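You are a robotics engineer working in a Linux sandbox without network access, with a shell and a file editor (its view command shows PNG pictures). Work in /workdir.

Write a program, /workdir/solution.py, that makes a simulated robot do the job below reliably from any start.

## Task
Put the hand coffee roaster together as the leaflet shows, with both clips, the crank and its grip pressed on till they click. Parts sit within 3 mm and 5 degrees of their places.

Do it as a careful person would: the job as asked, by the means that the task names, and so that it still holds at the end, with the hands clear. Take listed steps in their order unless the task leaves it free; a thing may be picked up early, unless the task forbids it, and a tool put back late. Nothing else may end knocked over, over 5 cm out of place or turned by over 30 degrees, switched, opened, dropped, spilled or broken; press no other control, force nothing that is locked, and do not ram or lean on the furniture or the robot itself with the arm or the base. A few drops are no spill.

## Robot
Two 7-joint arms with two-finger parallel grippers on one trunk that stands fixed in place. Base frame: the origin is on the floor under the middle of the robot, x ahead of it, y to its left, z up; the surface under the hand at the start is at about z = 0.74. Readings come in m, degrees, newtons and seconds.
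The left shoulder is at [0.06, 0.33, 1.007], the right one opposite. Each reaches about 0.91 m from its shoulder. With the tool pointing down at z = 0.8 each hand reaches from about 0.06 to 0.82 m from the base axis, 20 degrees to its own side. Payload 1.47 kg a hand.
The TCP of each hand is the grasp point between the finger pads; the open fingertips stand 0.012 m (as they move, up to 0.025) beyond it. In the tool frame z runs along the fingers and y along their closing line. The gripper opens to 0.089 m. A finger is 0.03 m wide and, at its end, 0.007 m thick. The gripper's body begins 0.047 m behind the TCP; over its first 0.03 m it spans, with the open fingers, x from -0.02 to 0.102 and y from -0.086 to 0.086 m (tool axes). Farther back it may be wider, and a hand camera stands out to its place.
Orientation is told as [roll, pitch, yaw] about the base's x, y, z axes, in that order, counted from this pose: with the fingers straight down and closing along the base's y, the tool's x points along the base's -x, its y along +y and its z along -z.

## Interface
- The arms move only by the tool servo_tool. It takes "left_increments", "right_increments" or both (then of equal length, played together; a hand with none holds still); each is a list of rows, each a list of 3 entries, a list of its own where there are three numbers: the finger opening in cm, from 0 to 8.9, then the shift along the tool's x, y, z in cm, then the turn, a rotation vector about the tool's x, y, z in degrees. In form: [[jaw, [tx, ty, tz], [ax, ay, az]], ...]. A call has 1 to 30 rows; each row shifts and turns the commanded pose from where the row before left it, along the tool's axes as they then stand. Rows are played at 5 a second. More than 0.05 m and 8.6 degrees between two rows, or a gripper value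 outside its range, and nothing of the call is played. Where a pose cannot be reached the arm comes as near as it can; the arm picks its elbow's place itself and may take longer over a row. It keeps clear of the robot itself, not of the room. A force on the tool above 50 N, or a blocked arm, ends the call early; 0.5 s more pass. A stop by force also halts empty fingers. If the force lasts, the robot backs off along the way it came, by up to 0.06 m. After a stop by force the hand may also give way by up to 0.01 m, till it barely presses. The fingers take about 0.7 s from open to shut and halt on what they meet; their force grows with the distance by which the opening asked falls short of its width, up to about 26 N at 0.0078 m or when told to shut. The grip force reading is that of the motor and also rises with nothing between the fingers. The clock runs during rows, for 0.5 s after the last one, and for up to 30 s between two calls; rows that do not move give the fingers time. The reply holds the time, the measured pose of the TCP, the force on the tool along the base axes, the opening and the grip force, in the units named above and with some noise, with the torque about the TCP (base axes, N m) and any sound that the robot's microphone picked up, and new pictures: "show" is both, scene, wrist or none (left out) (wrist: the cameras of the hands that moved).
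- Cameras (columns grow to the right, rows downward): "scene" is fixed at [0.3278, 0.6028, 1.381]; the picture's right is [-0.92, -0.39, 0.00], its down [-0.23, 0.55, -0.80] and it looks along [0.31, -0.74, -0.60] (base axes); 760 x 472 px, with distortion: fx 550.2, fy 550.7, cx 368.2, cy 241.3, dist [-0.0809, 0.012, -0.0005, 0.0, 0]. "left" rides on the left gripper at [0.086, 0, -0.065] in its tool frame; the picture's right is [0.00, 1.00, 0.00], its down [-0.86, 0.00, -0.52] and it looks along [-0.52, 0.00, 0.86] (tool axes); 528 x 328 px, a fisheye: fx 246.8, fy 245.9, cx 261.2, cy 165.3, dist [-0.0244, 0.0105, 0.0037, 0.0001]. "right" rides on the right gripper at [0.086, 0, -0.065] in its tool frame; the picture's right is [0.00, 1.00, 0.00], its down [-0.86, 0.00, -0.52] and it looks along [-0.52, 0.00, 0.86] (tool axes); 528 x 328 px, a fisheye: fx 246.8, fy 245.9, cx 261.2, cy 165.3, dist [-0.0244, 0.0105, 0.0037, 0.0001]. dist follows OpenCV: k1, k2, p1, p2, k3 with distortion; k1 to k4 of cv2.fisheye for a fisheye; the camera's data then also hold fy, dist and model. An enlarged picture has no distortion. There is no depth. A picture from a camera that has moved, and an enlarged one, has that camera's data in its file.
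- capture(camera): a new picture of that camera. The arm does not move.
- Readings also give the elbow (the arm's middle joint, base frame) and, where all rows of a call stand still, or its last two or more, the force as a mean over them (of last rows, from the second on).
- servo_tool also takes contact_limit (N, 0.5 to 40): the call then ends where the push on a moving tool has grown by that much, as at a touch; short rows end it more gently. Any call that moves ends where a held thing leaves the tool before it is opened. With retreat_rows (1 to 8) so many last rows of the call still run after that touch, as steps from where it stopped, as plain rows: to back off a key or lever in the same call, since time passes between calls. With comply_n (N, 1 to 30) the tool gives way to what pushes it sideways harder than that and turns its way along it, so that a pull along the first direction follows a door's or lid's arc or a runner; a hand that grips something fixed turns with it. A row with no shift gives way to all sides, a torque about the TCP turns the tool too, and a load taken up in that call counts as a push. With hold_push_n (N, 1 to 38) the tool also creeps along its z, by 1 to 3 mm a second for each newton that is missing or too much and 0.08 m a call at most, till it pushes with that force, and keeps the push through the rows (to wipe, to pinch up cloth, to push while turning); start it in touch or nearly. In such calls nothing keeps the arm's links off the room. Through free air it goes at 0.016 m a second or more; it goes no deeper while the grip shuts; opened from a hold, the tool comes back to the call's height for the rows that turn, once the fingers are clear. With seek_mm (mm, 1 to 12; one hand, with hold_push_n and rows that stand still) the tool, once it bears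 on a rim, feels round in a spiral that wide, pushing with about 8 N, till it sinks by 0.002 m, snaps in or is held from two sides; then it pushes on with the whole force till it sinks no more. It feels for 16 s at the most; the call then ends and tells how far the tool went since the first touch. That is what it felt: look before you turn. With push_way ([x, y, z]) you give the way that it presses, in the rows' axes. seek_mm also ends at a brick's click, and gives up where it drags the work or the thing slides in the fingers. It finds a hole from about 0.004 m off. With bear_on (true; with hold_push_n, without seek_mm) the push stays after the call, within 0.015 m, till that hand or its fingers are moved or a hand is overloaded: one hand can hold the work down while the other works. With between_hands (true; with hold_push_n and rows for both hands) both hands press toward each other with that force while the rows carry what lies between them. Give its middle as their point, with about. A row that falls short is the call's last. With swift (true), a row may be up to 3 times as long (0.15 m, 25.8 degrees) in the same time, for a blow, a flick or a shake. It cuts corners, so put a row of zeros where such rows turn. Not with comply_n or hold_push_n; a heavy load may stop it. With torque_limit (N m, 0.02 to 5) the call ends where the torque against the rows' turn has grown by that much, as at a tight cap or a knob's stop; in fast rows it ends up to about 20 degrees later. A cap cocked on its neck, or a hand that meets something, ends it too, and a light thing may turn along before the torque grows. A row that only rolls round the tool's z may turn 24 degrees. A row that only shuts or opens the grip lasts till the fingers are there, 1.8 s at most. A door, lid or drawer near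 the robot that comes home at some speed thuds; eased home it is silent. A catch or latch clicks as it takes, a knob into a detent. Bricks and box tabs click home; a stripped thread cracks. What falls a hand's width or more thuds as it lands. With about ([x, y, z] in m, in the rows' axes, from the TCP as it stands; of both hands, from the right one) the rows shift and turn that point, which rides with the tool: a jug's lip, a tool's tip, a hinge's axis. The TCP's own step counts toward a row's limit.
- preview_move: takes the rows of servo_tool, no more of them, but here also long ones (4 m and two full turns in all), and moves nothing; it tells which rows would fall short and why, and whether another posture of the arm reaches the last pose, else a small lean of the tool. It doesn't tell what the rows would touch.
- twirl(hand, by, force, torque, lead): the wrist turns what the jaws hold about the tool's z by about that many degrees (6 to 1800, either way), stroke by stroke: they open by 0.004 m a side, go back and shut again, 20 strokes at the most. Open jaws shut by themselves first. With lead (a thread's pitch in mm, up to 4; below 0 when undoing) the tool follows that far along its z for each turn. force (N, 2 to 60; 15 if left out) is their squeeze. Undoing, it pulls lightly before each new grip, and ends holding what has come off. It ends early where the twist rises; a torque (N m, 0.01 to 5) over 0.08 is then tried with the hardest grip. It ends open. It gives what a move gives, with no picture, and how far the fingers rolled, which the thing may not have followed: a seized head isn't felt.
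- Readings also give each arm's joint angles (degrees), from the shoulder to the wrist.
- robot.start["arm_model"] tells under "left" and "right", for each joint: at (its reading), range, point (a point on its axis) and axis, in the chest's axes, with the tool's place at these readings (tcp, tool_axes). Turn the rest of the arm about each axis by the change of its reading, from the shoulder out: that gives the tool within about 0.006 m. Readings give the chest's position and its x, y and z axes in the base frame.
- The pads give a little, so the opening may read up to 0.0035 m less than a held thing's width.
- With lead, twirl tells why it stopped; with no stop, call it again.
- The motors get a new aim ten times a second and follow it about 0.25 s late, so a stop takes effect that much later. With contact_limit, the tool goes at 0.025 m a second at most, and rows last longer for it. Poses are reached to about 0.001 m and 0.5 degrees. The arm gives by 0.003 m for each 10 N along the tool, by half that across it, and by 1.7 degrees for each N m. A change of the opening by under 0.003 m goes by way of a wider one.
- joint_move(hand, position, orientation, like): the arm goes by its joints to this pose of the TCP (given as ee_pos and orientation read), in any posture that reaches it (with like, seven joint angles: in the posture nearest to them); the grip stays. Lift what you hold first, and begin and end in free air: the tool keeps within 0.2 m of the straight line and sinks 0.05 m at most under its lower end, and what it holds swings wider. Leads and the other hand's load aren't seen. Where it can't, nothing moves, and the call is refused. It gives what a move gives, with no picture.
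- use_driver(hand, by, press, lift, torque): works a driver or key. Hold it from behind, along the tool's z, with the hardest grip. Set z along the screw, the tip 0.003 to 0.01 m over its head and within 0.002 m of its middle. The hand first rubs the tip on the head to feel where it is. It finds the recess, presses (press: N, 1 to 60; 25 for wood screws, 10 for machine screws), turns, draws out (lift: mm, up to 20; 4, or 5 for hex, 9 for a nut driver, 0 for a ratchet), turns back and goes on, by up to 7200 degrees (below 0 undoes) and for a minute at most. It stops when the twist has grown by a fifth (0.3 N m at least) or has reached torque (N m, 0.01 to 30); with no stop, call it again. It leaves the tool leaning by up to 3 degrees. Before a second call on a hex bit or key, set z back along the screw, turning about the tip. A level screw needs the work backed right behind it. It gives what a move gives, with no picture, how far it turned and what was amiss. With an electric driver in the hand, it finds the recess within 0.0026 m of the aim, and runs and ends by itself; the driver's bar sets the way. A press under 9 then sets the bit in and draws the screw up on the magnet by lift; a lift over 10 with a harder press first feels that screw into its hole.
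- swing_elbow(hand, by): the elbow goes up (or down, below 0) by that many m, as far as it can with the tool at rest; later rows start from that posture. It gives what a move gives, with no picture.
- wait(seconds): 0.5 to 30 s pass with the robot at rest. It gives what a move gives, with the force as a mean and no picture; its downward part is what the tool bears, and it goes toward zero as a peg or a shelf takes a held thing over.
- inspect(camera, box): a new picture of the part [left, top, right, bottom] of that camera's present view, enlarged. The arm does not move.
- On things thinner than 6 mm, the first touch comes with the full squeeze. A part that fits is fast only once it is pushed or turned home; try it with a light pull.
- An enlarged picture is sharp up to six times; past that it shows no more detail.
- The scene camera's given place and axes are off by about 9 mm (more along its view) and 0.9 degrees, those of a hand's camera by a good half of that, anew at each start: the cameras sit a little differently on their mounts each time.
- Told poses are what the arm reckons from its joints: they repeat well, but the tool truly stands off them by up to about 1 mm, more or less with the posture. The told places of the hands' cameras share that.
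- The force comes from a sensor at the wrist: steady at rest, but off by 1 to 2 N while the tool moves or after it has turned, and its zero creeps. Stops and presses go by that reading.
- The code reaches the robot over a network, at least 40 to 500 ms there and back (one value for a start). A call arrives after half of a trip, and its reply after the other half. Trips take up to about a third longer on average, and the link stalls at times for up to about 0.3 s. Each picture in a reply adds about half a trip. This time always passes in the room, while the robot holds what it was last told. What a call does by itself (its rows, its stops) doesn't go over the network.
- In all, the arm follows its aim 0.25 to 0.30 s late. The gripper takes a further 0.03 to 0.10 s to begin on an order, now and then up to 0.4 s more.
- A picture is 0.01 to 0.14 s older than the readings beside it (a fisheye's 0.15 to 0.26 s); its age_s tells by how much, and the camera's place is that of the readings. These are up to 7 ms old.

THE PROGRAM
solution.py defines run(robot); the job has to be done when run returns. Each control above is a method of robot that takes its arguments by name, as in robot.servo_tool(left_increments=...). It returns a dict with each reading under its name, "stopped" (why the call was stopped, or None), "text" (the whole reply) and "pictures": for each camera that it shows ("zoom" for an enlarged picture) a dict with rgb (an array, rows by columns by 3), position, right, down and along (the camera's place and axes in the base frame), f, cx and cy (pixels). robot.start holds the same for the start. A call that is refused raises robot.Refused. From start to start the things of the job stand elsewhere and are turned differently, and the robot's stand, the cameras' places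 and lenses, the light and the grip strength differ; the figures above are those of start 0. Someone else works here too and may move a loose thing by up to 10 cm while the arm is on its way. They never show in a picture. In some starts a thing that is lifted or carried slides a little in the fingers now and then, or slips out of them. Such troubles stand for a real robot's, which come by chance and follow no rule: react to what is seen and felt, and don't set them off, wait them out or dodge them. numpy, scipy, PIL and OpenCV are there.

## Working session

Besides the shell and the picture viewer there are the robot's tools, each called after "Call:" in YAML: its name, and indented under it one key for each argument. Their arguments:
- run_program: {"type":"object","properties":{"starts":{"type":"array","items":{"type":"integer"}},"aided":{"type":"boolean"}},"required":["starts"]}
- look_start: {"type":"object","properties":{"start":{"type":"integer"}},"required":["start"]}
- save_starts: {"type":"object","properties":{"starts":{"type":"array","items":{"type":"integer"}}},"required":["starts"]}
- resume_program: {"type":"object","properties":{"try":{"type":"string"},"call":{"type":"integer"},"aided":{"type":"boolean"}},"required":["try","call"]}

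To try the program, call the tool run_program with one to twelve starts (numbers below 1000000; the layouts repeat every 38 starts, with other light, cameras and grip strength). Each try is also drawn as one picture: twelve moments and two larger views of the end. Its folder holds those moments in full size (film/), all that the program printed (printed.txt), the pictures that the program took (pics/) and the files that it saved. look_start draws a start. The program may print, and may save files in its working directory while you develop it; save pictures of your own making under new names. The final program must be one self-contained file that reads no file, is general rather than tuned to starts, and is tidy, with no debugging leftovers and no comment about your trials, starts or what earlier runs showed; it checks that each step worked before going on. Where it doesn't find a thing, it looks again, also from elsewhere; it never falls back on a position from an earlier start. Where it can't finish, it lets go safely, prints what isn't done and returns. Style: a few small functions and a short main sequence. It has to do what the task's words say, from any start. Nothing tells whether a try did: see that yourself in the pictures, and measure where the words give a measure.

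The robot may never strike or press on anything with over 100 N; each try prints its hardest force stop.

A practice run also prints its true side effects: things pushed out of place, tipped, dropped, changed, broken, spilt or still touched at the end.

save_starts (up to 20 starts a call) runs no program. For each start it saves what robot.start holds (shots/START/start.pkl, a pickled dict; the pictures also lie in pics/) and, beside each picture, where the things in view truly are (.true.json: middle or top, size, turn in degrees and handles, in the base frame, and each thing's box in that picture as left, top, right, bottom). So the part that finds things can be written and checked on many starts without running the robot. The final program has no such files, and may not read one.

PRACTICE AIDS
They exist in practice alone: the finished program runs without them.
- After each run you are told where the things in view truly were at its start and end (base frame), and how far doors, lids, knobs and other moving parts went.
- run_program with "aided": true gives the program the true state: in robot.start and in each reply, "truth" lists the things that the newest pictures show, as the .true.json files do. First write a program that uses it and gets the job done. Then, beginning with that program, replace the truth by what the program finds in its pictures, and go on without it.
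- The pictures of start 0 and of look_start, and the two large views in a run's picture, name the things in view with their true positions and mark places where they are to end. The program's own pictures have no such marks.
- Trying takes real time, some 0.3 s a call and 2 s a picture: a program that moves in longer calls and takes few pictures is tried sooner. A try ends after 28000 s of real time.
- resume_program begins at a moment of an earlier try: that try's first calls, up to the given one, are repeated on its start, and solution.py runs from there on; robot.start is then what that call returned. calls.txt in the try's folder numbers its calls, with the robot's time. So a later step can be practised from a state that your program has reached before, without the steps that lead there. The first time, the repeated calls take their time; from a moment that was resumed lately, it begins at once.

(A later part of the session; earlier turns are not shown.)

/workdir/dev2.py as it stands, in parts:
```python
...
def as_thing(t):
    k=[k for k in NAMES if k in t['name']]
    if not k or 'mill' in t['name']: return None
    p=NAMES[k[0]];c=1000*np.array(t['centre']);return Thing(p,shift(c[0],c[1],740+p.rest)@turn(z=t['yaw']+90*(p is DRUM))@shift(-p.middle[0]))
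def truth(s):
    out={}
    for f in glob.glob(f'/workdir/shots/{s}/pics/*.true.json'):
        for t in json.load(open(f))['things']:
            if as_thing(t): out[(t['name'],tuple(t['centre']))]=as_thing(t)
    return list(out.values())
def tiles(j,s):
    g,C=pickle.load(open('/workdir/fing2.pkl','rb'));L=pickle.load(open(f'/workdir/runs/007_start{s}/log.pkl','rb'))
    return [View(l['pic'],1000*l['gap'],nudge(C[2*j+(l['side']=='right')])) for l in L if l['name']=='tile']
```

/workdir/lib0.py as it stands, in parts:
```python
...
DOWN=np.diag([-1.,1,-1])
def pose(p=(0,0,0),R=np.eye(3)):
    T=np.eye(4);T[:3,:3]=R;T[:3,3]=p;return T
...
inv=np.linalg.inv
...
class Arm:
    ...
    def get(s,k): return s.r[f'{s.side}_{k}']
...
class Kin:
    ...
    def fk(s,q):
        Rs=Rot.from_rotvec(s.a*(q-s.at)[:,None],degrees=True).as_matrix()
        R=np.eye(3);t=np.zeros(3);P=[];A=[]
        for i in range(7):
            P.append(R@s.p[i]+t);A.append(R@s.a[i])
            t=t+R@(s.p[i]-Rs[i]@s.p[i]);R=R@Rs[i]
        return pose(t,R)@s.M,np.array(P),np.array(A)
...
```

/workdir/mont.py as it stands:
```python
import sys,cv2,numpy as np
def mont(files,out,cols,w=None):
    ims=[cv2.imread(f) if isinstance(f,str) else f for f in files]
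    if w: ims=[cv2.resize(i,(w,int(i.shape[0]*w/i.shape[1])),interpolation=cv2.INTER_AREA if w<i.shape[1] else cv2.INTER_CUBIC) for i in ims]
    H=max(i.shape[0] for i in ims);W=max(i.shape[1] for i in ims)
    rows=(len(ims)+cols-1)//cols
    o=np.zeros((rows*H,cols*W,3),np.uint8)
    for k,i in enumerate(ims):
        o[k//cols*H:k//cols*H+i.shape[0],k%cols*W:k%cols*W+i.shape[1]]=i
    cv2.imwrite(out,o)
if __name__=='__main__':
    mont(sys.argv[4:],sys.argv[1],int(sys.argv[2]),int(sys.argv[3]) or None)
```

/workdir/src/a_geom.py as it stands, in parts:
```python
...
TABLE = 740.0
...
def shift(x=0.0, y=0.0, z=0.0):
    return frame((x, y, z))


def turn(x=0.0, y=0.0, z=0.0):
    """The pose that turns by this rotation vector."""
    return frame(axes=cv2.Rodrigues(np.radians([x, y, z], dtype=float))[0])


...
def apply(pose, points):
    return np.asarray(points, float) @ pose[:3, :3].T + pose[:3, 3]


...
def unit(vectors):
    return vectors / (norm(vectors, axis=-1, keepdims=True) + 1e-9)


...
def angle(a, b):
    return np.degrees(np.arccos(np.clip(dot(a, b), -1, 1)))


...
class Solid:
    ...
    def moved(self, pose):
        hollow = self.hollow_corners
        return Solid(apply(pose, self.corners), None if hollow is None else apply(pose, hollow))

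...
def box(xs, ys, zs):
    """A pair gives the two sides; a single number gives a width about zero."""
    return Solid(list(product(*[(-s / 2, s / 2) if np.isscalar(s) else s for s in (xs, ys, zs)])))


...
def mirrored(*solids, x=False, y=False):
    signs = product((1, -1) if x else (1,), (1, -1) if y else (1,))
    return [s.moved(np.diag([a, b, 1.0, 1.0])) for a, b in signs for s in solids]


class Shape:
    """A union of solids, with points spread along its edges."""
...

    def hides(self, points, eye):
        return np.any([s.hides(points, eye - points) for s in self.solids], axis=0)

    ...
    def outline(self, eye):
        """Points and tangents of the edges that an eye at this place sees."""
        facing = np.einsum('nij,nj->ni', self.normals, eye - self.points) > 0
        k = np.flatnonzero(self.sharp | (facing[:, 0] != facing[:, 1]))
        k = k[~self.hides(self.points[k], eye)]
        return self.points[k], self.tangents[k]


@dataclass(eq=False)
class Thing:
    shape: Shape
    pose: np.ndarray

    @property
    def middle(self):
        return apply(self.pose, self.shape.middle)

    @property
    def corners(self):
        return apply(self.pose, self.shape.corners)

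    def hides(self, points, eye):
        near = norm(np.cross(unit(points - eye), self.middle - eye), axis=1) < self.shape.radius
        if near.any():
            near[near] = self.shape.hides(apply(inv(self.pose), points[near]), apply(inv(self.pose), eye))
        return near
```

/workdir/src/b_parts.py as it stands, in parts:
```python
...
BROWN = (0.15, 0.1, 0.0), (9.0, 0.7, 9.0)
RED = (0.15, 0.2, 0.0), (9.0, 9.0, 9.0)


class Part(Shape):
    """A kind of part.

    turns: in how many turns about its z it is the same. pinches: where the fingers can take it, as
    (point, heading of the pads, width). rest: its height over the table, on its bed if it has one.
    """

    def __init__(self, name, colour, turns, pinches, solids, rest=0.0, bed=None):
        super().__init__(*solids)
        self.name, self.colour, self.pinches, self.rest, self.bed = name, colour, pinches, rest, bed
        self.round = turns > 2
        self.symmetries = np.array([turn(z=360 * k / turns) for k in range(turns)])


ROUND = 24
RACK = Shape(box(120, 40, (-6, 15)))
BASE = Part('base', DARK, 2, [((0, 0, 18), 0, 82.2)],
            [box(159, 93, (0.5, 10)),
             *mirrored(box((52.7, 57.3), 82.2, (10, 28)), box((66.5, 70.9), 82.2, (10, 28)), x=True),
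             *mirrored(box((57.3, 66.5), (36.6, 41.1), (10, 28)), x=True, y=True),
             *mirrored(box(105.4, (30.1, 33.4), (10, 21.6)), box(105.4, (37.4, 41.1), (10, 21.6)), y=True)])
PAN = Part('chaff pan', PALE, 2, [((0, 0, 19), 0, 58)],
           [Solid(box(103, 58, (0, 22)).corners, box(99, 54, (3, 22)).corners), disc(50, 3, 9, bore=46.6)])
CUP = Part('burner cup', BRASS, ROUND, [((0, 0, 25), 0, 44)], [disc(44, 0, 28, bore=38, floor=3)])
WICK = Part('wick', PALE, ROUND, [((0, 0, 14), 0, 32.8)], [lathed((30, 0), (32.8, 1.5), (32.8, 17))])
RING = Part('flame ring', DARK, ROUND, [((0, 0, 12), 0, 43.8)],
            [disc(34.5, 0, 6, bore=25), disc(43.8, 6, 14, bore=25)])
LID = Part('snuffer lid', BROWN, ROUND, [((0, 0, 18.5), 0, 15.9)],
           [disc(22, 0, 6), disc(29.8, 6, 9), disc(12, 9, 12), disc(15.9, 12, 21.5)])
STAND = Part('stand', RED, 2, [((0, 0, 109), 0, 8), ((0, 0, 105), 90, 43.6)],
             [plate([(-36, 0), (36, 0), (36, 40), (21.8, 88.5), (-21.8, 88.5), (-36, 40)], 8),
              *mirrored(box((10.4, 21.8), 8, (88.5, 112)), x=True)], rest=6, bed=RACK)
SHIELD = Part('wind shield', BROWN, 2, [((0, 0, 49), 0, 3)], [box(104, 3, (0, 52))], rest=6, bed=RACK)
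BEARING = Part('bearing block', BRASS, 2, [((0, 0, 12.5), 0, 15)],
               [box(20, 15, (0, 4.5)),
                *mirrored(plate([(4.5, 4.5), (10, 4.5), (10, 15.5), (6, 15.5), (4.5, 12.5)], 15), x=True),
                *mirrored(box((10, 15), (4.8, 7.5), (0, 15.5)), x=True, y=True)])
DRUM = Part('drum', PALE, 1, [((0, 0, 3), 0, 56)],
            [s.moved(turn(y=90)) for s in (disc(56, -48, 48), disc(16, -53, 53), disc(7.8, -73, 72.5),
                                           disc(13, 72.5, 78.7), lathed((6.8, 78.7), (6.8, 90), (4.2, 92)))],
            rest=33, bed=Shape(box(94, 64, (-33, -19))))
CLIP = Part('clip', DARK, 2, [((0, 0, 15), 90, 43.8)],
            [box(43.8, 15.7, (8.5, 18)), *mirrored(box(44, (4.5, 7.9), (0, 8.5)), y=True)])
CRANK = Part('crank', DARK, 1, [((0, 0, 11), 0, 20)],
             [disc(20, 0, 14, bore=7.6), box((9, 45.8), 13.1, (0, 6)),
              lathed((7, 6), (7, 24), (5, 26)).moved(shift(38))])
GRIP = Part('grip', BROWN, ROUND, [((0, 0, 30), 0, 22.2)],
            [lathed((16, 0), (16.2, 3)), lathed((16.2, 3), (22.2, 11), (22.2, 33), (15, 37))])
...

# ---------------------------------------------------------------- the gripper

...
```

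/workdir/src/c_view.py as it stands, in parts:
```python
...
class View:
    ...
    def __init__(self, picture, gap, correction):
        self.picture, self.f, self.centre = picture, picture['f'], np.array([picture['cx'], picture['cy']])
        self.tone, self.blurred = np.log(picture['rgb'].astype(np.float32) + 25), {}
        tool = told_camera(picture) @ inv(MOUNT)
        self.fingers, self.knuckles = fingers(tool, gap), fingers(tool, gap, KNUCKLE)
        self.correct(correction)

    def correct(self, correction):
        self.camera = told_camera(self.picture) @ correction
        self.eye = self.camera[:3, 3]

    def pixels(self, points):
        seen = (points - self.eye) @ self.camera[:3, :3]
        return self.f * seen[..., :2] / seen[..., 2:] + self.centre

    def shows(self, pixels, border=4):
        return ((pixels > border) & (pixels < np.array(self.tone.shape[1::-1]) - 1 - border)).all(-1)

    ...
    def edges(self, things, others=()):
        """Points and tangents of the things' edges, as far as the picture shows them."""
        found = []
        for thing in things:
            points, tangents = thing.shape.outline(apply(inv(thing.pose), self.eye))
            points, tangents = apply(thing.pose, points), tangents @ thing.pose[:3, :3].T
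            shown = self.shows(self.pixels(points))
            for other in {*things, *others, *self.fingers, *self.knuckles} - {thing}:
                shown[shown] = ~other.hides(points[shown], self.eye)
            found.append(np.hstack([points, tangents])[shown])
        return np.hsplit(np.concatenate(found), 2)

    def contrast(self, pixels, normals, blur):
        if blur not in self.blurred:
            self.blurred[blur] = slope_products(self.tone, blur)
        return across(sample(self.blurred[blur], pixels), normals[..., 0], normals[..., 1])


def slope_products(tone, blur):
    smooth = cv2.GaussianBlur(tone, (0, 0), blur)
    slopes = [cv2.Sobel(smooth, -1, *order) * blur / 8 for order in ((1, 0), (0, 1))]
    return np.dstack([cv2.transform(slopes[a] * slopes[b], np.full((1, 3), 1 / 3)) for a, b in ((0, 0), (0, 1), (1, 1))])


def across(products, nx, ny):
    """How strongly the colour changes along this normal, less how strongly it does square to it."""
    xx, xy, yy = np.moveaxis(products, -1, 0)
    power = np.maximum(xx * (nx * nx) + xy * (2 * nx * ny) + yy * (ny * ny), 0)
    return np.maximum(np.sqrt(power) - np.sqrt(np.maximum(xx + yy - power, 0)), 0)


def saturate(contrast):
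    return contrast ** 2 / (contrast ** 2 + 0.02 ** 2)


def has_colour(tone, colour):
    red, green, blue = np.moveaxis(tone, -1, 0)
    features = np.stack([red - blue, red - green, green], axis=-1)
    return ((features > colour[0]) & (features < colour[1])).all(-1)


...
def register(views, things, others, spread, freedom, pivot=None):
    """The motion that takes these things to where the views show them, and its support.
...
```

View /workdir/v/a.png

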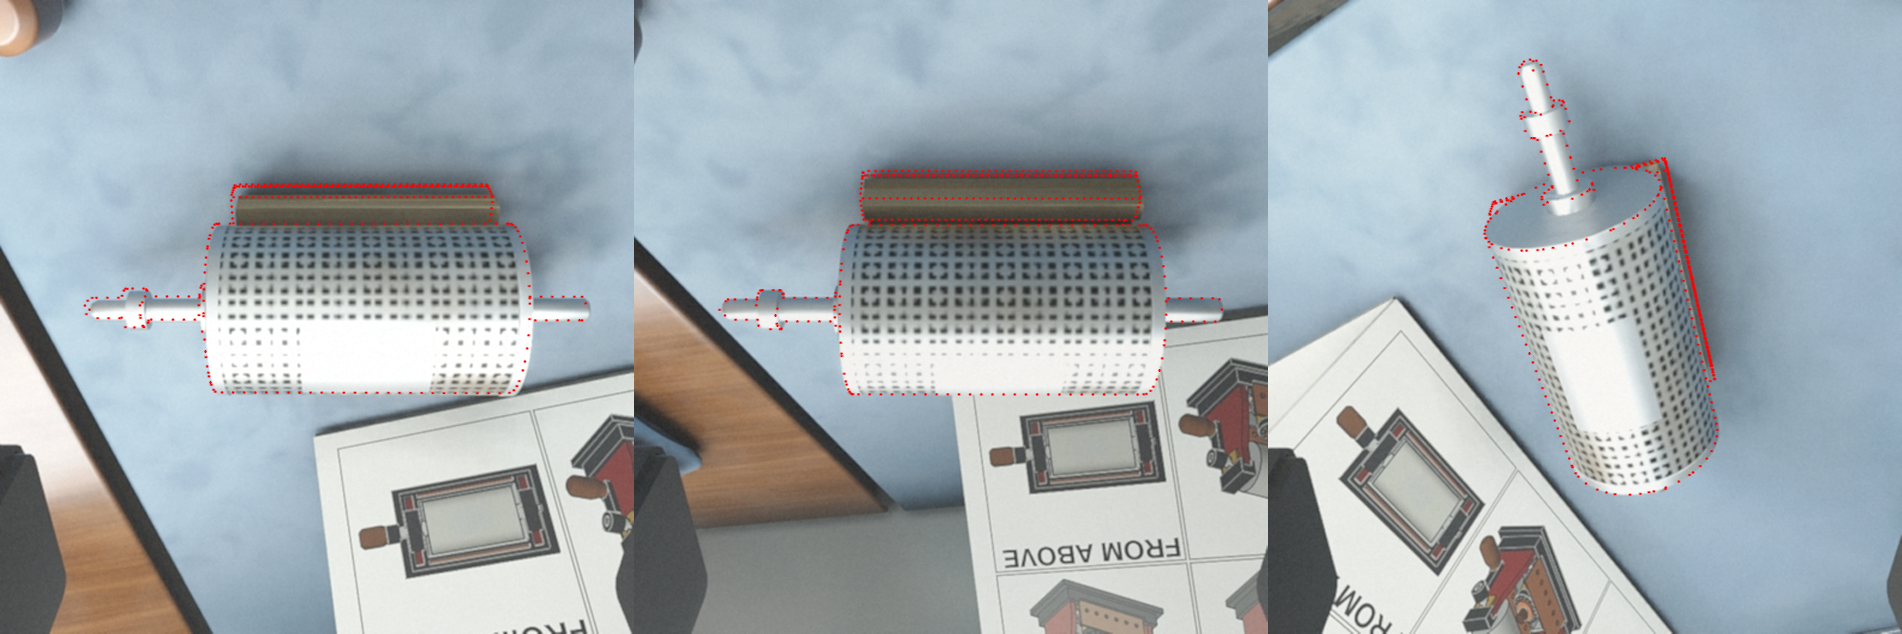

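```bash
cd /workdir && export OMP_NUM_THREADS=1 OPENBLAS_NUM_THREADS=1 && python3 - <<'E'
s=open('src/b_parts.py').read()
s=s.replace('''RED = (0.15, 0.2, 0.0), (9.0, 9.0, 9.0)
''','''WARM = (0.12, -0.2, 0.0), (9.0, 9.0, 9.0)
''')
s=s.replace('''(point, heading of the pads, width). rest: its height over the table, on its bed if it has one.''','''(point, heading of the pads, width). load: the (part, pose) pairs that it holds at first.''')
s=s.replace('solids, rest=0.0, bed=None):','solids, load=()):').replace('''self.name, self.colour, self.pinches, self.rest, self.bed = name, colour, pinches, rest, bed''','''self.name, self.colour, self.pinches, self.load = name, colour, pinches, load''')
s=s.replace("RACK = Shape(box(120, 40, (-6, 15)))\n","").replace(", rest=6, bed=RACK","").replace("'stand', RED","'stand', WARM")
s=s.replace('''))],
            rest=33, bed=Shape(box(94, 64, (-33, -19))))''','''))])''')
a=s.index('KIT = ');b=s.index('# ---------------------------------------------------------------- the gripper')
s=s[:a]+'''RACK = Part('rack', WARM, 1, [],
            [box(110, (-69, 72), (0, 6)),
             *[box(110, ys, (6, 20)) for ys in ((-69, -59), (-55, -21), (-17, 14.5), (23.5, 52.5), (61.5, 72))]],
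            load=[(part, shift(0, y, 6)) for part, y in ((SHIELD, -57), (SHIELD, -19), (STAND, 19), (STAND, 57))])
CRADLE = Part('cradle', WARM, 1, [], mirrored(box(88, (21, 30), (0, 12)), y=True), load=[(DRUM, shift(z=33))])
KIT = (BASE, RACK, CRADLE, PAN, CUP, WICK, RING, LID, GRIP, CRANK, BEARING, BEARING, CLIP, CLIP)


'''+s[b:]
open('src/b_parts.py','w').write(s)
s=open('src/a_geom.py').read()
s=s.replace('''class Thing:
    shape: Shape
    pose: np.ndarray
''','''class Thing:
    shape: Shape
    pose: np.ndarray
    holder: 'Thing' = None
''')
s=s.replace('''    def hides(self, points, eye):
        near =''','''    def moved(self, motion):
        return Thing(self.shape, motion @ self.pose)

    def hides(self, points, eye):
        near =''')
s+='''

def outlines(things, eye, others=()):
    """Points and tangents of the things' edges that the eye sees past the others."""
    found = []
    for thing in things:
        points, tangents = thing.shape.outline(apply(inv(thing.pose), eye))
        points, tangents = apply(thing.pose, points), tangents @ thing.pose[:3, :3].T
        seen = np.ones(len(points), bool)
        for other in {*things, *others} - {thing}:
            seen[seen] = ~other.hides(points[seen], eye)
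        found.append(np.hstack([points, tangents])[seen])
    return np.hsplit(np.concatenate(found), 2)
'''
open('src/a_geom.py','w').write(s)
s=open('src/c_view.py').read()
a=s.index("        found = []\n        for thing in things:");b=s.index("    def contrast(self")
s=s[:a]+'''        points, tangents = outlines(things, self.eye, [*others, *self.fingers, *self.knuckles])
        shown = self.shows(self.pixels(points))
        return points[shown], tangents[shown]

'''+s[b:]
open('src/c_view.py','w').write(s)
E
cat > src/d_find.py <<'E'


# ---------------------------------------------------------------- finding parts

CORNER, CELL, CELLS, WAYS = np.array([230.0, -470.0]), 1.5, (492, 630), 8


def ground_plan(view, z):
    """The cells of the table's map that the view may show, its picture of them at height z, and which it shows."""
    corners = np.array(list(product(*[(0, n) for n in view.tone.shape[1::-1]]))) - view.centre
    rays = np.c_[corners, np.full(4, view.f)] @ view.camera[:3, :3].T
    reached = ((view.eye + rays * (view.eye[2] - z) / np.maximum(-rays[:, 2:], 1))[:, :2] - CORNER) / CELL
    low = np.clip(reached.min(0), 0, np.subtract(CELLS, 8)).astype(int)
    high = np.clip(reached.max(0), low + 8, CELLS).astype(int)
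    level = view.camera[:3, :3].T @ np.c_[np.eye(3)[:, :2] * CELL, np.r_[CORNER + CELL * low, z] - view.eye]
    lens = np.array([[view.f, 0, view.centre[0]], [0, view.f, view.centre[1]], [0, 0, 1]])
    tone, shown = [cv2.warpPerspective(image, lens @ level, high - low, flags=cv2.INTER_LINEAR | cv2.WARP_INVERSE_MAP,
                                       borderMode=border)
                   for image, border in ((view.tone, cv2.BORDER_REPLICATE), (view.clear, cv2.BORDER_CONSTANT))]
    return np.s_[low[1]:high[1], low[0]:high[0]], tone, shown


def edge_maps(views, z, colour, pool):
    """For each of several directions: where the views agree on an edge at height z, beside this colour."""
    maps, count = np.zeros((WAYS, *CELLS[::-1]), np.float32), np.full(CELLS[::-1], 0.3, np.float32)
    for view in views:
        cells, tone, shown = ground_plan(view, z)
        products = slope_products(tone, 0.7)
        gate = shown * cv2.dilate(has_colour(tone, colour).astype(np.uint8), np.ones((3, 3)))
        count[cells] += shown
        for edges, a in zip(maps, np.pi * np.arange(WAYS, dtype=np.float32) / WAYS):
            edges[cells] += saturate(across(products, -np.sin(a), np.cos(a)) / 1.5) * gate
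    maps = [cv2.GaussianBlur(m / count, (0, 0), 0.6 * pool) for m in maps]
    return np.array([(m - 0.7 * cv2.blur(m, (5 * pool + 4,) * 2))[::pool, ::pool] for m in maps])


def template(things):
    """Level edges of the things as seen from above: their points, directions and colours."""
    rows = []
    for thing in things:
        points, tangents = outlines([thing], np.array([0, 0, 1e5]), things)
        level = abs(tangents[:, 2]) < 0.7
        rows += [(point, np.arctan2(y, x), thing.shape.colour) for point, (x, y, _) in zip(points[level], tangents[level])]
    return [rows[k] for k in np.linspace(0, len(rows) - 1, 90).astype(int)]


def sightings(views, things, turns, allowed, count):
    """The likeliest motions that put the things, which stand at the origin, onto allowed cells of the table."""
    middle = shift(*-np.mean([t.middle[:2] for t in things], axis=0))
    points, ways, colours = zip(*template([t.moved(middle) for t in things]))
    points = np.array(points)
    radius = norm(points[:, :2], axis=1).max()
    pool = 1 if radius < 35 else 2
    cell, allowed = CELL * pool, allowed[::pool, ::pool]
    rim = int(radius / cell) + 2
    keys = [(round(z / 3 / pool), colour) for z, colour in zip(points[:, 2], colours)]
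    maps = {key: np.pad(edge_maps(views, TABLE + points[[k == key for k in keys], 2].mean(), key[1], pool),
                        ((0, 0), (rim, rim), (rim, rim))) for key in set(keys)}
    best, headings = np.zeros(allowed.shape, np.float32), np.zeros(allowed.shape)
    for yaw in np.arange(0, 360 / turns, np.degrees(2 * cell / radius)):
        spots = np.round(apply(turn(z=yaw), points)[:, :2] / cell).astype(int) + rim
        score = np.zeros_like(best)
        for (i, j), way, key in zip(spots, ways, keys):
            score += maps[key][round((way / np.pi + yaw / 180) * WAYS) % WAYS, j:j + len(best), i:i + len(best.T)]
        headings[score > best] = yaw
        best = np.maximum(best, score * allowed)
    for _ in range(count):
        j, i = np.unravel_index(best.argmax(), best.shape)
        yield float(best[j,i])/90, shift(*(CORNER + cell * np.array([i, j])), TABLE) @ turn(z=headings[j, i]) @ middle
        cv2.circle(best, (int(i), int(j)), 5, 0, -1)


def footprints(things, margin):
    covered = np.zeros(CELLS[::-1], np.uint8)
    for thing in things:
        cv2.fillConvexPoly(covered, cv2.convexHull(((thing.corners[:, :2] - CORNER) / CELL).astype(np.int32)), 1)
    return cv2.distanceTransform(1 - covered, cv2.DIST_L2, 3) * CELL <= margin


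def unpacked(part):
    holder = Thing(part, np.eye(4))
    return [holder, *[Thing(held, pose, holder) for held, pose in part.load]]
E
python3 - <<'E'
s=open('/workdir/src/c_view.py').read()
s=s.replace('''        self.correct(correction)

''','''        self.correct(correction)
        self.clear = np.ones(self.tone.shape[:2], np.float32)
        for thing in self.fingers + self.knuckles:
            cv2.fillConvexPoly(self.clear, cv2.convexHull(self.pixels(thing.corners).astype(np.int32)), 0)

''')
open('/workdir/src/c_view.py','w').write(s)
s=open('/workdir/dev2.py').read()
s=s.replace("740+p.rest","740+{STAND:6,SHIELD:6,DRUM:33}.get(p,0)")
open('/workdir/dev2.py','w').write(s)
E
cat > t10.py <<'E'
from dev2 import *
for j,s in enumerate((0,1,3,10)):
    V=tiles(j,s);T=truth(s);print('start',s);known=[]
    for part in dict.fromkeys(KIT):
        g=unpacked(part)
        t0=time.time();c=list(sightings(V,g,len(part.symmetries),~footprints(known,8),6));t1=time.time()
        tt=[t for t in T if t.shape is g[-1].shape]
        def tag(P):
            d=[norm((t.pose-P@g[-1].pose)[:2,3]) for t in tt];return 'AB'[np.argmin(d)] if d and min(d)<7 else '(%d,%d)'%tuple(P[:2,3])
        R=[register(V,[t.moved(P) for t in g],known,(3,3,0,0,0,6 if part.radius<40 and not part.round else 2*(not part.round)),(2,2,1,0,0,3*(not part.round))) for a,P in c]
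        print(' %-13s %.1fs %.1fs'%(part.name,t1-t0,time.time()-t1),' '.join('%.2f/%.2f%s'%(a,q,tag(M@P)) for (a,P),(M,q) in zip(c,R)))
        k=np.argmax([q for M,q in R]);known+=[t.moved(R[k][0]@c[k][1]) for t in g]
E
python3 t10.py
```

```text
start 0
 base          0.9s 3.0s 0.22/0.61A 0.17/0.41(610,-109) 0.16/0.45(607,-82) 0.16/0.39(598,-96) 0.13/0.25(596,-79) 0.12/0.31(621,-96)
 rack          1.6s 3.1s 0.19/0.58B 0.13/0.34A 0.13/0.35(729,104) 0.11/0.22(707,65) 0.11/0.27(631,46) 0.10/0.30(686,78)
 cradle        1.8s 0.9s 0.16/0.53A 0.12/0.47A 0.11/0.35(775,-268) 0.10/0.34(789,-234) 0.10/0.12(722,-241) 0.10/0.35(877,-275)
 chaff pan     0.5s 0.9s 0.29/0.61A 0.15/0.32(762,-68) 0.14/0.28(727,-54) 0.12/0.28(782,-76) 0.11/0.28(914,-272) 0.10/0.20(817,-86)
 burner cup    0.5s 0.2s 0.25/0.69A 0.19/0.29(654,384) 0.19/0.39(641,376) 0.13/0.68A 0.12/0.31(793,301) 0.10/0.16(461,-419)
 wick          0.4s 0.3s 0.38/0.82A 0.19/0.46(783,392) 0.19/0.29(508,199) 0.18/0.44(793,389) 0.18/0.42(567,-343) 0.16/0.32(897,89)
 flame ring    0.6s 0.3s 0.26/0.63A 0.20/0.51(783,387) 0.18/0.34(788,382) 0.17/0.15(634,321) 0.16/0.34(787,391) 0.16/0.27(645,320)
 snuffer lid   0.7s 0.3s 0.30/0.67A 0.19/0.42(776,283) 0.18/0.35(645,375) 0.17/0.44(582,395) 0.16/0.28(777,301) 0.15/0.28(646,389)
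 grip          0.4s 0.3s 0.41/0.59(684,-264) 0.28/0.33(866,-114) 0.22/0.41(525,307) 0.20/0.34(773,309) 0.20/0.27(759,303) 0.19/0.34(864,-217)
 crank         2.4s 1.9s 0.19/0.29(620,-8) 0.18/0.29(568,-9) 0.18/0.56A 0.18/0.24(543,-10) 0.18/0.26(560,-9) 0.17/0.28(610,-8)
 bearing block 0.8s 1.2s 0.21/0.59B 0.18/0.47A 0.14/0.43B 0.14/0.43B 0.13/0.24(584,287) 0.13/0.21(449,-409)
 clip          1.4s 2.4s 0.24/0.31(549,-49) 0.23/0.49(928,297) 0.23/0.30(549,-55) 0.23/0.30(549,-45) 0.21/0.43(919,296) 0.21/0.57(937,297)
start 1
 base          1.1s 2.5s 0.25/0.60A 0.19/0.46(542,-43) 0.19/0.47(512,-43) 0.14/0.33(525,-33) 0.13/0.35(494,-43) 0.13/0.31(525,-54)
 rack          2.0s 2.9s 0.18/0.65B 0.14/0.43(764,172) 0.13/0.22(691,182) 0.12/0.29(723,166) 0.12/0.28(727,190) 0.11/0.24(651,188)
 cradle        2.8s 0.8s 0.18/0.22(811,-388) 0.17/0.24(831,-388) 0.17/0.22(801,-388) 0.17/0.26(855,-388) 0.16/0.22(784,-388) 0.15/0.29(873,-388)
 chaff pan     0.8s 0.8s 0.23/0.54A 0.14/0.32(777,46) 0.12/0.25(740,54) 0.12/0.22(795,22) 0.11/0.26(908,-209) 0.11/0.27(804,62)
 burner cup    0.6s 0.2s 0.22/0.56A 0.19/0.39(641,424) 0.18/0.31(651,436) 0.14/0.29(800,342) 0.11/0.36(793,353) 0.11/0.32(771,325)
 wick          0.4s 0.2s 0.37/0.61A 0.23/0.40(781,434) 0.21/0.42(795,442) 0.20/0.51(671,-40) 0.19/0.37(684,-43) 0.15/0.48(790,431)
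 flame ring    0.6s 0.3s 0.22/0.49(789,436) 0.20/0.42A 0.18/0.51(788,436) 0.17/0.48A 0.16/0.45(781,434) 0.16/0.29(669,-39)
 snuffer lid   0.8s 0.3s 0.28/0.68A 0.19/0.38(776,352) 0.17/0.40(778,334) 0.17/0.43(642,428) 0.16/0.45(582,446) 0.16/0.32(645,433)
 grip          0.4s 0.3s 0.33/0.66(652,-294) 0.24/0.28(860,-54) 0.22/0.43(783,334) 0.21/0.47(818,182) 0.21/0.34(868,174) 0.21/0.28(772,360)
 crank         2.0s 0.8s 0.24/0.33(665,-354) 0.24/0.28(627,-354) 0.24/0.29(699,-354) 0.24/0.32(681,-354) 0.24/0.31(637,-354) 0.23/0.29(714,-355)
 bearing block 0.8s 1.3s 0.19/0.49B 0.16/0.44A 0.15/0.20(461,-365) 0.14/0.26(614,-423) 0.14/0.20(590,340) 0.13/0.32(789,354)
 clip          0.9s 0.8s 0.31/0.37(598,-354) 0.31/0.39(608,-354) 0.30/0.34(589,-354) 0.27/0.36(702,-354) 0.27/0.41(693,-354) 0.27/0.42(682,-354)
start 3
 base          0.8s 2.2s 0.23/0.63A 0.18/0.49(479,4) 0.18/0.49(510,6) 0.15/0.37(494,-3) 0.14/0.33(464,3) 0.12/0.16(647,26)
 rack          1.6s 2.5s 0.14/0.55B 0.12/0.17(665,283) 0.11/0.22(675,254) 0.10/0.18(621,285) 0.10/0.23(640,282) 0.10/0.20(696,275)
 cradle        1.8s 1.0s 0.15/0.40A 0.14/0.44A 0.11/0.18(429,-421) 0.11/0.17(429,-393) 0.11/0.32(716,-190) 0.11/0.20(751,-291)
 chaff pan     0.6s 1.5s 0.19/0.47A 0.14/0.27(599,23) 0.12/0.20(600,3) 0.11/0.20(598,38) 0.11/0.26(658,0) 0.11/0.26(656,50)
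 burner cup    0.6s 0.1s 0.25/0.76A 0.17/0.43A 0.13/0.32(720,422) 0.12/0.45A 0.11/0.23(467,-461) 0.09/0.14(412,-281)
 wick          0.3s 0.2s 0.44/0.89A 0.16/0.32(742,-440) 0.15/0.48(945,231) 0.15/0.88A 0.13/0.57(960,230) 0.12/0.31(910,90)
 flame ring    0.5s 0.3s 0.25/0.59A 0.20/0.37(437,149) 0.16/0.27(535,388) 0.15/0.20(454,-94) 0.14/0.24(433,153) 0.14/0.25(535,441)
 snuffer lid   0.8s 0.3s 0.21/0.44(531,389) 0.20/0.60A 0.20/0.43(531,440) 0.18/0.28(537,385) 0.18/0.46(725,435) 0.15/0.31(537,437)
 grip          0.4s 0.3s 0.32/0.52(643,-110) 0.27/0.23(623,-436) 0.26/0.25(521,430) 0.22/0.28(522,381) 0.22/0.31(713,442) 0.21/0.18(532,431)
 crank         1.9s 1.0s 0.24/0.48A 0.21/0.43A 0.18/0.38(924,250) 0.17/0.53(977,253) 0.17/0.36(913,250) 0.16/0.28(446,-150)
 bearing block 0.7s 1.0s 0.21/0.52A 0.16/0.41B 0.15/0.21(538,-321) 0.14/0.14(408,-267) 0.14/0.24(535,385) 0.14/0.24(533,440)
 clip          0.8s 1.0s 0.24/0.37(550,-77) 0.23/0.51B 0.23/0.41(761,-254) 0.22/0.36(777,-254) 0.22/0.44(752,-254) 0.22/0.40(711,-254)
start 10
 base          0.8s 2.8s 0.23/0.55A 0.17/0.40(558,-80) 0.16/0.42(561,-53) 0.14/0.39(548,-65) 0.13/0.37(570,-67) 0.12/0.27(568,-76)
 rack          1.5s 2.5s 0.17/0.47B 0.12/0.30(606,159) 0.12/0.29(647,168) 0.12/0.21(572,182) 0.12/0.27(535,191) 0.11/0.30(612,193)
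 cradle        1.9s 1.2s 0.15/0.51A 0.12/0.16(588,-395) 0.12/0.12(468,-325) 0.12/0.34(731,-225) 0.11/0.12(446,-326) 0.11/0.18(580,-392)
 chaff pan     0.6s 1.2s 0.20/0.52A 0.11/0.18(678,-40) 0.11/0.28(661,-62) 0.11/0.29(663,-11) 0.11/0.22(738,449) 0.09/0.24(849,-207)
 burner cup    0.5s 0.2s 0.25/0.67A 0.16/0.42A 0.15/0.25(601,438) 0.13/0.30(592,426) 0.13/0.26(582,423) 0.11/0.35(716,327)
 wick          0.4s 0.2s 0.35/0.76A 0.24/0.45(729,440) 0.23/0.43(737,447) 0.15/0.39(763,-160) 0.15/0.48(727,449) 0.14/0.29(892,-78)
 flame ring    0.6s 0.3s 0.32/0.51A 0.21/0.44(730,445) 0.20/0.39(734,440) 0.19/0.37(438,-37) 0.16/0.26(535,290) 0.15/0.42(733,440)
 snuffer lid   0.8s 0.3s 0.19/0.48A 0.19/0.49A 0.18/0.37(531,394) 0.17/0.39(532,288) 0.17/0.37(530,342) 0.16/0.45(725,339)
 grip          0.3s 0.2s 0.28/0.56(463,-197) 0.21/0.34(531,441) 0.21/0.31(807,-56) 0.21/0.35(713,351) 0.21/0.36(531,390) 0.20/0.27(521,435)
 crank         1.9s 0.9s 0.19/0.59A 0.18/0.28(782,-352) 0.16/0.29(808,-352) 0.16/0.28(765,-352) 0.16/0.28(788,-353) 0.16/0.28(773,-352)
 bearing block 0.7s 0.9s 0.20/0.43B 0.16/0.51A 0.15/0.22(537,395) 0.14/0.20(538,-419) 0.14/0.22(534,289) 0.14/0.23(411,-365)
 clip          1.2s 1.2s 0.22/0.53A 0.21/0.34(905,353) 0.21/0.52A 0.21/0.39(917,353) 0.21/0.56B 0.20/0.40(876,-98)/workdir/src/d_find.py:77: RuntimeWarning: overflow encountered in multiply
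  return cv2.distanceTransform(1 - covered, cv2.DIST_L2, 3) * CELL <= margin
```

```bash
cd /workdir && export OMP_NUM_THREADS=1 OPENBLAS_NUM_THREADS=1 && python3 - <<'E'
s=open('src/d_find.py').read()
a=s.index('def template(');b=s.index('def footprints')
s=s[:a]+'''def template(things):
    """The level edges on top of the things, which stand about the origin: points, normals and colours."""
    rows, above = [], np.array([0, 0, 1e5])
    for thing in things:
        points, tangents = outlines([thing], above, things)
        inward = unit((thing.middle - points) * (1, 1, 0))
        k = (abs(tangents[:, 2]) < 0.7) & ~thing.hides(points + 0.6 * inward, above)
        normals = np.cross(tangents[k], (0, 0, 1))
        normals *= np.where(dot(normals, points[k]) < 0, -1, 1)[:, None]
        rows += [(p, np.degrees(np.arctan2(n[1], n[0])), thing.shape.colour) for p, n in zip(points[k], normals)]
    return [np.array(column) for column in zip(*[rows[k] for k in np.linspace(0, len(rows) - 1, 90).astype(int)])]


def sightings(views, things, turns, allowed, count):
    """The likeliest motions that put the things, which stand at the origin, onto allowed cells of the table."""
    middle = shift(*-np.mean([t.middle[:2] for t in things], axis=0))
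    points, normals, colours = template([t.moved(middle) for t in things])
    radius, sides = norm(points[:, :2], axis=1).max(), np.round(normals / 90).astype(int) % 4
    pool = 1 if radius < 35 else 2
    cell, allowed = CELL * pool, allowed[::pool, ::pool]
    rim = int(radius / cell) + 2
    layers = np.unique(np.c_[np.round(points[:, 2] / 3 / pool), colours.reshape(-1, 6)], axis=0, return_inverse=True)[1]
    maps = [np.pad(edge_maps(views, TABLE + points[layers == k, 2].mean(), colours[layers == k][0], pool),
                   ((0, 0), (rim, rim), (rim, rim))) for k in range(layers.max() + 1)]
    best, headings = np.zeros(allowed.shape, np.float32), np.zeros(allowed.shape)
    for yaw in np.arange(0, 360 / turns, np.degrees(2 * cell / radius)):
        spots = np.round(apply(turn(z=yaw), points)[:, :2] / cell).astype(int) + rim
        ways = np.round((normals + yaw) / 180 * WAYS).astype(int) % WAYS
        sums = np.zeros((4, *best.shape), np.float32)
        for (i, j), way, layer, side in zip(spots, ways, layers, sides):
            sums[side] += maps[layer][way, j:j + len(best), i:i + len(best.T)]
        score = np.maximum(sums, 0).prod(0) * allowed
        headings[score > best] = yaw
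        best = np.maximum(best, score)
    for _ in range(count):
        j, i = np.unravel_index(best.argmax(), best.shape)
        yield float(best[j,i]/np.bincount(sides).prod())**.25, shift(*(CORNER + cell * np.array([i, j])), TABLE) @ turn(z=headings[j, i]) @ middle
        cv2.circle(best, (int(i), int(j)), 9, 0, -1)


'''+s[b:]
s=s.replace("across(products, -np.sin(a), np.cos(a))","across(products, np.cos(a), np.sin(a))").replace("cv2.DIST_L2, 3) * CELL <= margin","cv2.DIST_L2, 3) <= margin / CELL")
open('src/d_find.py','w').write(s)
E
sed -i 's/known,8),6)/known,8),5)/' t10.py; python3 t10.py
```

```text
start 0
 base          0.6s 2.0s 0.24/0.61A 0.11/0.21(587,-82) 0.11/0.22(593,-111) 0.09/0.18(754,-69) 0.09/0.24(657,-96)
 rack          1.1s 2.5s 0.22/0.58B 0.16/0.33A 0.14/0.27(631,45) 0.14/0.35(729,104) 0.08/0.10(717,129)
 cradle        1.4s 1.0s 0.18/0.54A 0.10/0.18(827,372) 0.08/0.13(621,341) 0.08/0.40(815,-262) 0.08/0.20(829,344)
 chaff pan     0.6s 0.7s 0.33/0.61A 0.12/0.28(914,-272) 0.11/0.25(789,386) 0.10/0.20(818,-87) 0.09/0.25(855,-270)
 burner cup    0.4s 0.2s 0.29/0.69A 0.20/0.40(641,376) 0.15/0.30(654,384) 0.10/0.31(793,300) 0.10/0.30(768,275)
 wick          0.2s 0.2s 0.57/0.82A 0.23/0.40(783,383) 0.18/0.42(567,-343) 0.17/0.00(819,-237) 0.17/0.25(845,84)
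 flame ring    0.6s 0.3s 0.30/0.63A 0.22/0.51(783,387) 0.18/0.24(585,290) 0.18/0.24(586,237) 0.18/0.24(586,342)
 snuffer lid   0.4s 0.2s 0.26/0.67A 0.19/0.39(645,375) 0.17/0.42(776,283) 0.15/0.29(775,312) 0.15/0.23(659,383)
 grip          0.2s 0.2s 0.48/0.59(684,-264) 0.33/0.36(863,-113) 0.29/0.25(837,388) 0.28/0.27(752,288) 0.28/0.33(780,285)
 crank         1.9s 1.3s 0.23/0.56A 0.18/0.26(644,255) 0.16/0.27(884,-243) 0.15/0.23(886,-116) 0.15/0.20(643,253)
 bearing block 1.0s 0.7s 0.24/0.60B 0.20/0.47A 0.12/0.32(790,313) 0.12/0.17(655,386) 0.11/0.16(640,390)
 clip          0.6s 0.9s 0.32/0.41(668,-351) 0.30/0.57A 0.25/0.33(915,-268) 0.22/0.26(890,-282) 0.22/0.71B
start 1
 base          0.7s 1.5s 0.25/0.60A 0.15/0.39(500,-43) 0.10/0.21(759,49) 0.09/0.19(879,31) 0.08/0.28(556,-41)
 rack          1.3s 2.0s 0.18/0.65B 0.14/0.23(691,182) 0.13/0.43(764,172) 0.10/0.43A 0.10/0.24(651,188)
 cradle        1.3s 0.9s 0.14/0.50A 0.08/0.20(832,116) 0.08/0.14(843,64) 0.08/0.26(822,391) 0.07/0.32(866,386)
 chaff pan     0.6s 0.7s 0.25/0.56A 0.12/0.26(908,-209) 0.11/0.25(804,65) 0.10/0.26(852,-208) 0.09/0.28(888,-131)
 burner cup    0.4s 0.2s 0.25/0.53A 0.19/0.39(641,424) 0.15/0.30(651,436) 0.11/0.34(771,325) 0.09/0.18(585,-441)
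 wick          0.2s 0.2s 0.51/0.61A 0.39/0.40(781,434) 0.36/0.49(671,-39) 0.14/0.35(906,-177) 0.14/0.34(813,-172)
 flame ring    0.6s 0.3s 0.23/0.51(788,436) 0.21/0.26(587,340) 0.20/0.48A 0.19/0.15(412,-196) 0.19/0.23(586,288)
 snuffer lid   0.4s 0.2s 0.21/0.68A 0.20/0.45(642,428) 0.19/0.37(776,352) 0.15/0.29(773,363) 0.15/0.40(778,334)
 grip          0.2s 0.2s 0.38/0.66(652,-294) 0.34/0.29(860,-54) 0.29/0.43(783,334) 0.27/0.36(640,423) 0.24/0.26(762,350)
 crank         2.1s 1.1s 0.23/0.60A 0.17/0.27(645,305) 0.17/0.26(529,425) 0.16/0.39(799,335) 0.15/0.27(883,-184)
 bearing block 0.9s 1.0s 0.18/0.49B 0.17/0.48A 0.16/0.28(788,356) 0.13/0.37(791,369) 0.11/0.28(775,353)
 clip          0.6s 1.2s 0.30/0.40A 0.28/0.57B 0.24/0.22(631,-170) 0.22/0.30(911,-202) 0.20/0.31(892,-237)
start 3
 base          0.7s 2.0s 0.25/0.63A 0.13/0.42(473,3) 0.11/0.13(641,28) 0.10/0.19(592,29) 0.09/0.34(533,8)
 rack          1.3s 1.8s 0.16/0.55B 0.11/0.31A 0.11/0.29(716,272) 0.10/0.13(532,-386) 0.09/0.10(495,-393)
 cradle        1.2s 1.1s 0.13/0.41A 0.09/0.10(765,132) 0.08/0.17(738,-362) 0.08/0.25(718,-291) 0.08/0.15(709,-364)
 chaff pan     0.6s 1.1s 0.21/0.48A 0.08/0.22(808,219) 0.08/0.31(885,-116) 0.08/0.24(799,-116) 0.08/0.25(656,55)
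 burner cup    0.5s 0.3s 0.28/0.77A 0.13/0.32(720,422) 0.08/0.17(636,-426) 0.08/0.18(528,-345) 0.08/0.16(616,-399)
 wick          0.2s 0.2s 0.55/0.89A 0.17/0.47(944,231) 0.16/0.30(903,93) 0.14/0.28(714,144) 0.14/0.27(898,191)
 flame ring    0.6s 0.3s 0.27/0.59A 0.22/0.25(535,388) 0.19/0.24(535,441) 0.17/0.14(575,-82) 0.16/0.24(721,148)
 snuffer lid   0.5s 0.3s 0.21/0.37(718,450) 0.17/0.60A 0.16/0.45(726,435) 0.16/0.44(531,389) 0.15/0.32(765,431)
 grip          0.2s 0.2s 0.43/0.28(709,442) 0.34/0.52(643,-110) 0.26/0.21(753,261) 0.24/0.16(609,-370) 0.23/0.40(713,456)
 crank         1.9s 1.5s 0.22/0.31(533,-75) 0.18/0.25(594,404) 0.17/0.48A 0.16/0.29(446,-150) 0.15/0.19(541,-73)
 bearing block 1.0s 0.9s 0.23/0.52A 0.19/0.41B 0.13/0.15(485,-459) 0.12/0.19(625,-377) 0.11/0.23(533,440)
 clip          0.6s 1.6s 0.34/0.51B 0.27/0.52A 0.24/0.27(851,-93) 0.21/0.25(826,124) 0.21/0.26(938,-17)
start 10
 base          1.2s 2.5s 0.24/0.55A 0.10/0.19(642,-36) 0.10/0.22(543,-51) 0.09/0.18(852,-102) 0.09/0.20(574,-43)
 rack          1.2s 2.7s 0.17/0.48B 0.12/0.21(572,182) 0.12/0.30(647,168) 0.09/0.27(535,192) 0.07/0.14(652,201)
 cradle        1.4s 0.9s 0.15/0.55A 0.10/0.28(802,426) 0.10/0.18(771,398) 0.08/0.24(720,355) 0.08/0.29(809,383)
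 chaff pan     0.7s 1.1s 0.25/0.52A 0.12/0.22(736,447) 0.10/0.20(821,104) 0.09/0.21(625,-38) 0.09/0.27(663,-6)
 burner cup    0.4s 0.2s 0.30/0.67A 0.13/0.25(582,423) 0.12/0.26(601,438) 0.11/0.34(716,327) 0.10/0.26(738,358)
 wick          0.2s 0.2s 0.50/0.76A 0.31/0.44(728,440) 0.18/0.38(763,-160) 0.18/0.21(793,-110) 0.16/0.26(845,-242)
 flame ring    0.7s 0.3s 0.30/0.52A 0.21/0.26(535,290) 0.20/0.44(730,445) 0.20/0.25(534,396) 0.19/0.24(534,343)
 snuffer lid   0.4s 0.2s 0.24/0.29(716,360) 0.17/0.33(591,429) 0.16/0.49A 0.15/0.52(836,440) 0.15/0.35(732,367)
 grip          0.2s 0.2s 0.32/0.35(713,351) 0.30/0.31(807,-56) 0.29/0.12(607,-459) 0.29/0.56(463,-197) 0.27/0.35(853,418)
 crank         2.2s 1.2s 0.20/0.60A 0.16/0.26(592,305) 0.15/0.23(591,304) 0.15/0.25(904,-79) 0.14/0.35(461,-299)
 bearing block 1.0s 1.0s 0.26/0.51A 0.19/0.43B 0.12/0.16(601,440) 0.12/0.21(534,341) 0.11/0.22(534,289)
 clip          0.8s 1.2s 0.35/0.56B 0.30/0.53A 0.23/0.26(895,-88) 0.23/0.34(735,360) 0.22/0.43(809,113)
```

```bash
cd /workdir && export OMP_NUM_THREADS=1 OPENBLAS_NUM_THREADS=1 && cat > t11.py <<'E'
from dev2 import *
import lib0
st=pickle.load(open('shots/0/start.pkl','rb'))
print([k for k in st]);print({k:v for k,v in st['pictures']['left'].items() if k!='rgb'})
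for s in range(0,20,4):
    a=pickle.load(open(f'shots/{s}/start.pkl','rb'));print(lib0.Kin(a,'left').p[:2]*1000, a['left_ee_pos'],a['right_ee_pos'],a['left_orientation'])
def posture(shoulder,poses):
    axis=poses[...,:3,2];flange=poses[...,:3,3]-269*axis-shoulder;wrist=flange
    for _ in range(5):
        stretch=norm(wrist,axis=-1)
        slope=np.arcsin(wrist[...,2]/stretch)-np.arccos(np.clip((stretch**2+351**2-298**2)/(2*351*stretch),-1,1))-np.radians(12.7)
        forearm=unit(wrist*(1,1,0))*np.cos(slope)[...,None]+np.sin(slope)[...,None]*(0,0,1)
        side=unit(forearm-axis*dot(forearm,axis)[...,None]);wrist=flange-76*side
    return stretch,np.degrees(np.arctan2(dot(side,poses[...,:3,1]),dot(side,poses[...,:3,0]))),angle(forearm,axis)
for side in('left','right'):
    K=lib0.Kin(st,side);print(K.lim.T);sg=1 if side=='left' else -1
    F,P,A=K.fk(np.array([0,0,0,90,0,90,0.]));print(P*1000,F[:3,3]*1000,A)
    for p,yaw,pitch in[((470,0,800),0,0),((470,0,800),90,0),((470,0,800),-90,0),((470,0,800),180,0),((800,sg*100,780),180,25),((760,sg*200,780),180,0),((470,sg*90,850),-sg*90,-75),((470,sg*90,850),-sg*90,75),((310,sg*250,770),60,0),((400,-sg*200,770),60,20)]:
        T=shift(*p)@turn(z=yaw)@turn(y=pitch)@DOWN;Tm=T.copy();Tm[:3,3]/=1000
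        q,e=lib0.posture(K,Tm);F,P,A=K.fk(q)
        print(p,yaw,pitch,T[:3,2].round(1),q.round(),round(e*1000),np.round(posture(np.array([60,sg*330,1007]),T)))
E
python3 t11.py
```

```text
['stopped', 'text', 'time_s', 'left_ee_pos', 'left_orientation', 'left_ft_force', 'left_ft_torque', 'left_finger_gap', 'left_finger_force', 'left_joint angles', 'left_elbow', 'right_ee_pos', 'right_orientation', 'right_ft_force', 'right_ft_torque', 'right_finger_gap', 'right_finger_force', 'right_joint angles', 'right_elbow', 'chest position', 'chest axes', 'pictures', 'arm_model']
{'position': array([0.36, 0.12, 1.1 ]), 'right': array([-0.,  1.,  0.]), 'down': array([0.86, 0.  , 0.52]), 'along': array([ 0.52,  0.  , -0.86]), 'f': 246.8, 'cx': 261.2, 'cy': 165.3, 'fy': 245.9, 'dist': array([-0.02,  0.01,  0.  ,  0.  ]), 'model': 'fisheye', 'age_s': 0.172}
[[  59.97  330.12 1007.  ]
 [  59.97  330.12 1007.  ]] [0.4455, 0.124, 1.03] [0.6062, -0.2444, 0.982] [0.0, 0.0, 0.0]
[[  59.87  330.02 1007.1 ]
 [  59.87  330.02 1007.1 ]] [0.369, 0.2794, 1.0906] [0.4512, -0.102, 0.9807] [0.0, 0.0, 0.0]
[[  59.97  329.92 1006.8 ]
 [  59.97  329.92 1006.8 ]] [0.4825, 0.1822, 0.9866] [0.4387, -0.148, 1.0443] [0.0, 0.0, 0.0]
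[[  59.87  329.92 1007.2 ]
 [  59.87  329.92 1007.2 ]] [0.3552, 0.1662, 1.091] [0.3721, -0.1214, 1.0844] [0.0, -0.2, 0.0]
[[  59.97  330.02 1007.  ]
 [  59.97  330.02 1007.  ]] [0.4338, 0.1618, 1.0277] [0.4168, -0.2002, 1.0551] [0.0, 0.0, 0.0]
[[-175. -116. -175.   -3. -175.  -95. -175.]
 [ 175.  118.  175.  181.  175.  178.  175.]]
[[  59.97  330.12 1007.  ]
 [  59.97  330.12 1007.  ]
 [  60.04  330.13 1299.97]
 [ 112.46  330.18 1299.97]
 [ 454.96  330.24 1377.52]
 [ 454.96  330.24 1377.52]
 [ 530.95  330.25 1280.51]] [ 530.92  330.3  1130.71] [[ 0.  0. -1.]
 [-0.  1.  0.]
 [-0.  0. -1.]
 [-0.  1.  0.]
 [-1. -0. -0.]
 [-0.  1. -0.]
 [-0. -0.  1.]]
(470, 0, 800) 0 0 [ 0.  0. -1.] [  39.   24.    0.  115.   -0.   41. -141.] 0 [ 455. -141.   44.]
(470, 0, 800) 90 0 [ 0.  0. -1.] [ 39.  24.   0. 115.  -0.  41. -51.] 0 [455. -51.  44.]
(470, 0, 800) -90 0 [ 0. -0. -1.] [ 39.  24.   0. 115.   0.  41. 129.] 0 [455. 129.  44.]
(470, 0, 800) 180 0 [-0.  0. -1.] [ 39.  24.   0. 115.  -0.  41.  39.] 0 [455.  39.  44.]
(800, 100, 780) 180 25 [ 0.4 -0.  -0.9] [22. 61. -6. 64. -7. 32. 25.] 0 [598.  30.  32.]
(760, 200, 780) 180 0 [-0.  0. -1.] [11. 66. -0. 45. -0. 69. 11.] 0 [637.  11.  71.]
(470, 90, 850) -90 -75 [ 0.  -1.  -0.3] [ -7.  23.  10. 132.  84.  72.  26.] 0 [377.  27.  77.]
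(470, 90, 850) -90 75 [-0.   1.  -0.3] [ 58.  57. -11.  72. -36. 112. 143.] 0 [607. 145. 119.]
(310, 250, 770) 60 0 [ 0.  0. -1.] [  18.  -13.    0.  171.    0.   22. -102.] 0 [ 189. -102.   29.]
(400, -200, 770) 60 20 [-0.2 -0.3 -0.9] [ 44.  41.  11.  96.  19.  37. -83.] 0 [522. -89.  42.]
[[-175. -116. -175.   -3. -175.  -95. -175.]
 [ 175.  118.  175.  181.  175.  178.  175.]]
[[  60.23 -329.88 1007.  ]
 [  60.23 -329.88 1007.  ]
 [  60.23 -329.88 1299.93]
 [ 112.73 -329.88 1299.96]
 [ 455.23 -329.76 1377.56]
 [ 455.23 -329.76 1377.56]
 [ 531.23 -329.72 1280.51]] [ 531.29 -329.75 1130.71] [[ 0.  0.  1.]
 [-0.  1.  0.]
 [ 0. -0.  1.]
 [-0.  1.  0.]
 [ 1.  0. -0.]
 [-0.  1.  0.]
 [-0.  0. -1.]]
(470, 0, 800) 0 0 [ 0.  0. -1.] [  39.   24.   -0.  115.    0.   41. -141.] 0 [455. 141.  44.]
(470, 0, 800) 90 0 [ 0.  0. -1.] [ 39.  24.  -0. 115.  -0.  41. 129.] 0 [ 455. -129.   44.]
(470, 0, 800) -90 0 [ 0. -0. -1.] [ 39.  24.  -0. 115.  -0.  41. -51.] 0 [455.  51.  44.]
(470, 0, 800) 180 0 [-0.  0. -1.] [ 39.  24.  -0. 115.  -0.  41.  39.] 0 [455. -39.  44.]
(800, -100, 780) 180 25 [ 0.4 -0.  -0.9] [22. 60. -6. 64. -7. 32. 25.] 0 [598. -30.  32.]
(760, -200, 780) 180 0 [-0.  0. -1.] [11. 66. -0. 46. -0. 69. 11.] 0 [637. -11.  71.]
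(470, -90, 850) 90 -75 [ 0.   1.  -0.3] [ -7.  23.  10. 132.  84.  72.  26.] 0 [377. -27.  77.]
(470, -90, 850) 90 75 [-0.  -1.  -0.3] [ 58.  57. -11.  72. -36. 112. 143.] 0 [ 607. -145.  119.]
(310, -250, 770) 60 0 [ 0.  0. -1.] [ 18. -13.  -0. 171.  -0.  22. 138.] 0 [ 189. -138.   29.]
(400, 200, 770) 60 20 [-0.2 -0.3 -0.9] [ 61.  70.  -9.  39.   7.  92. 173.] 8 [ 652. -178.  101.]
```

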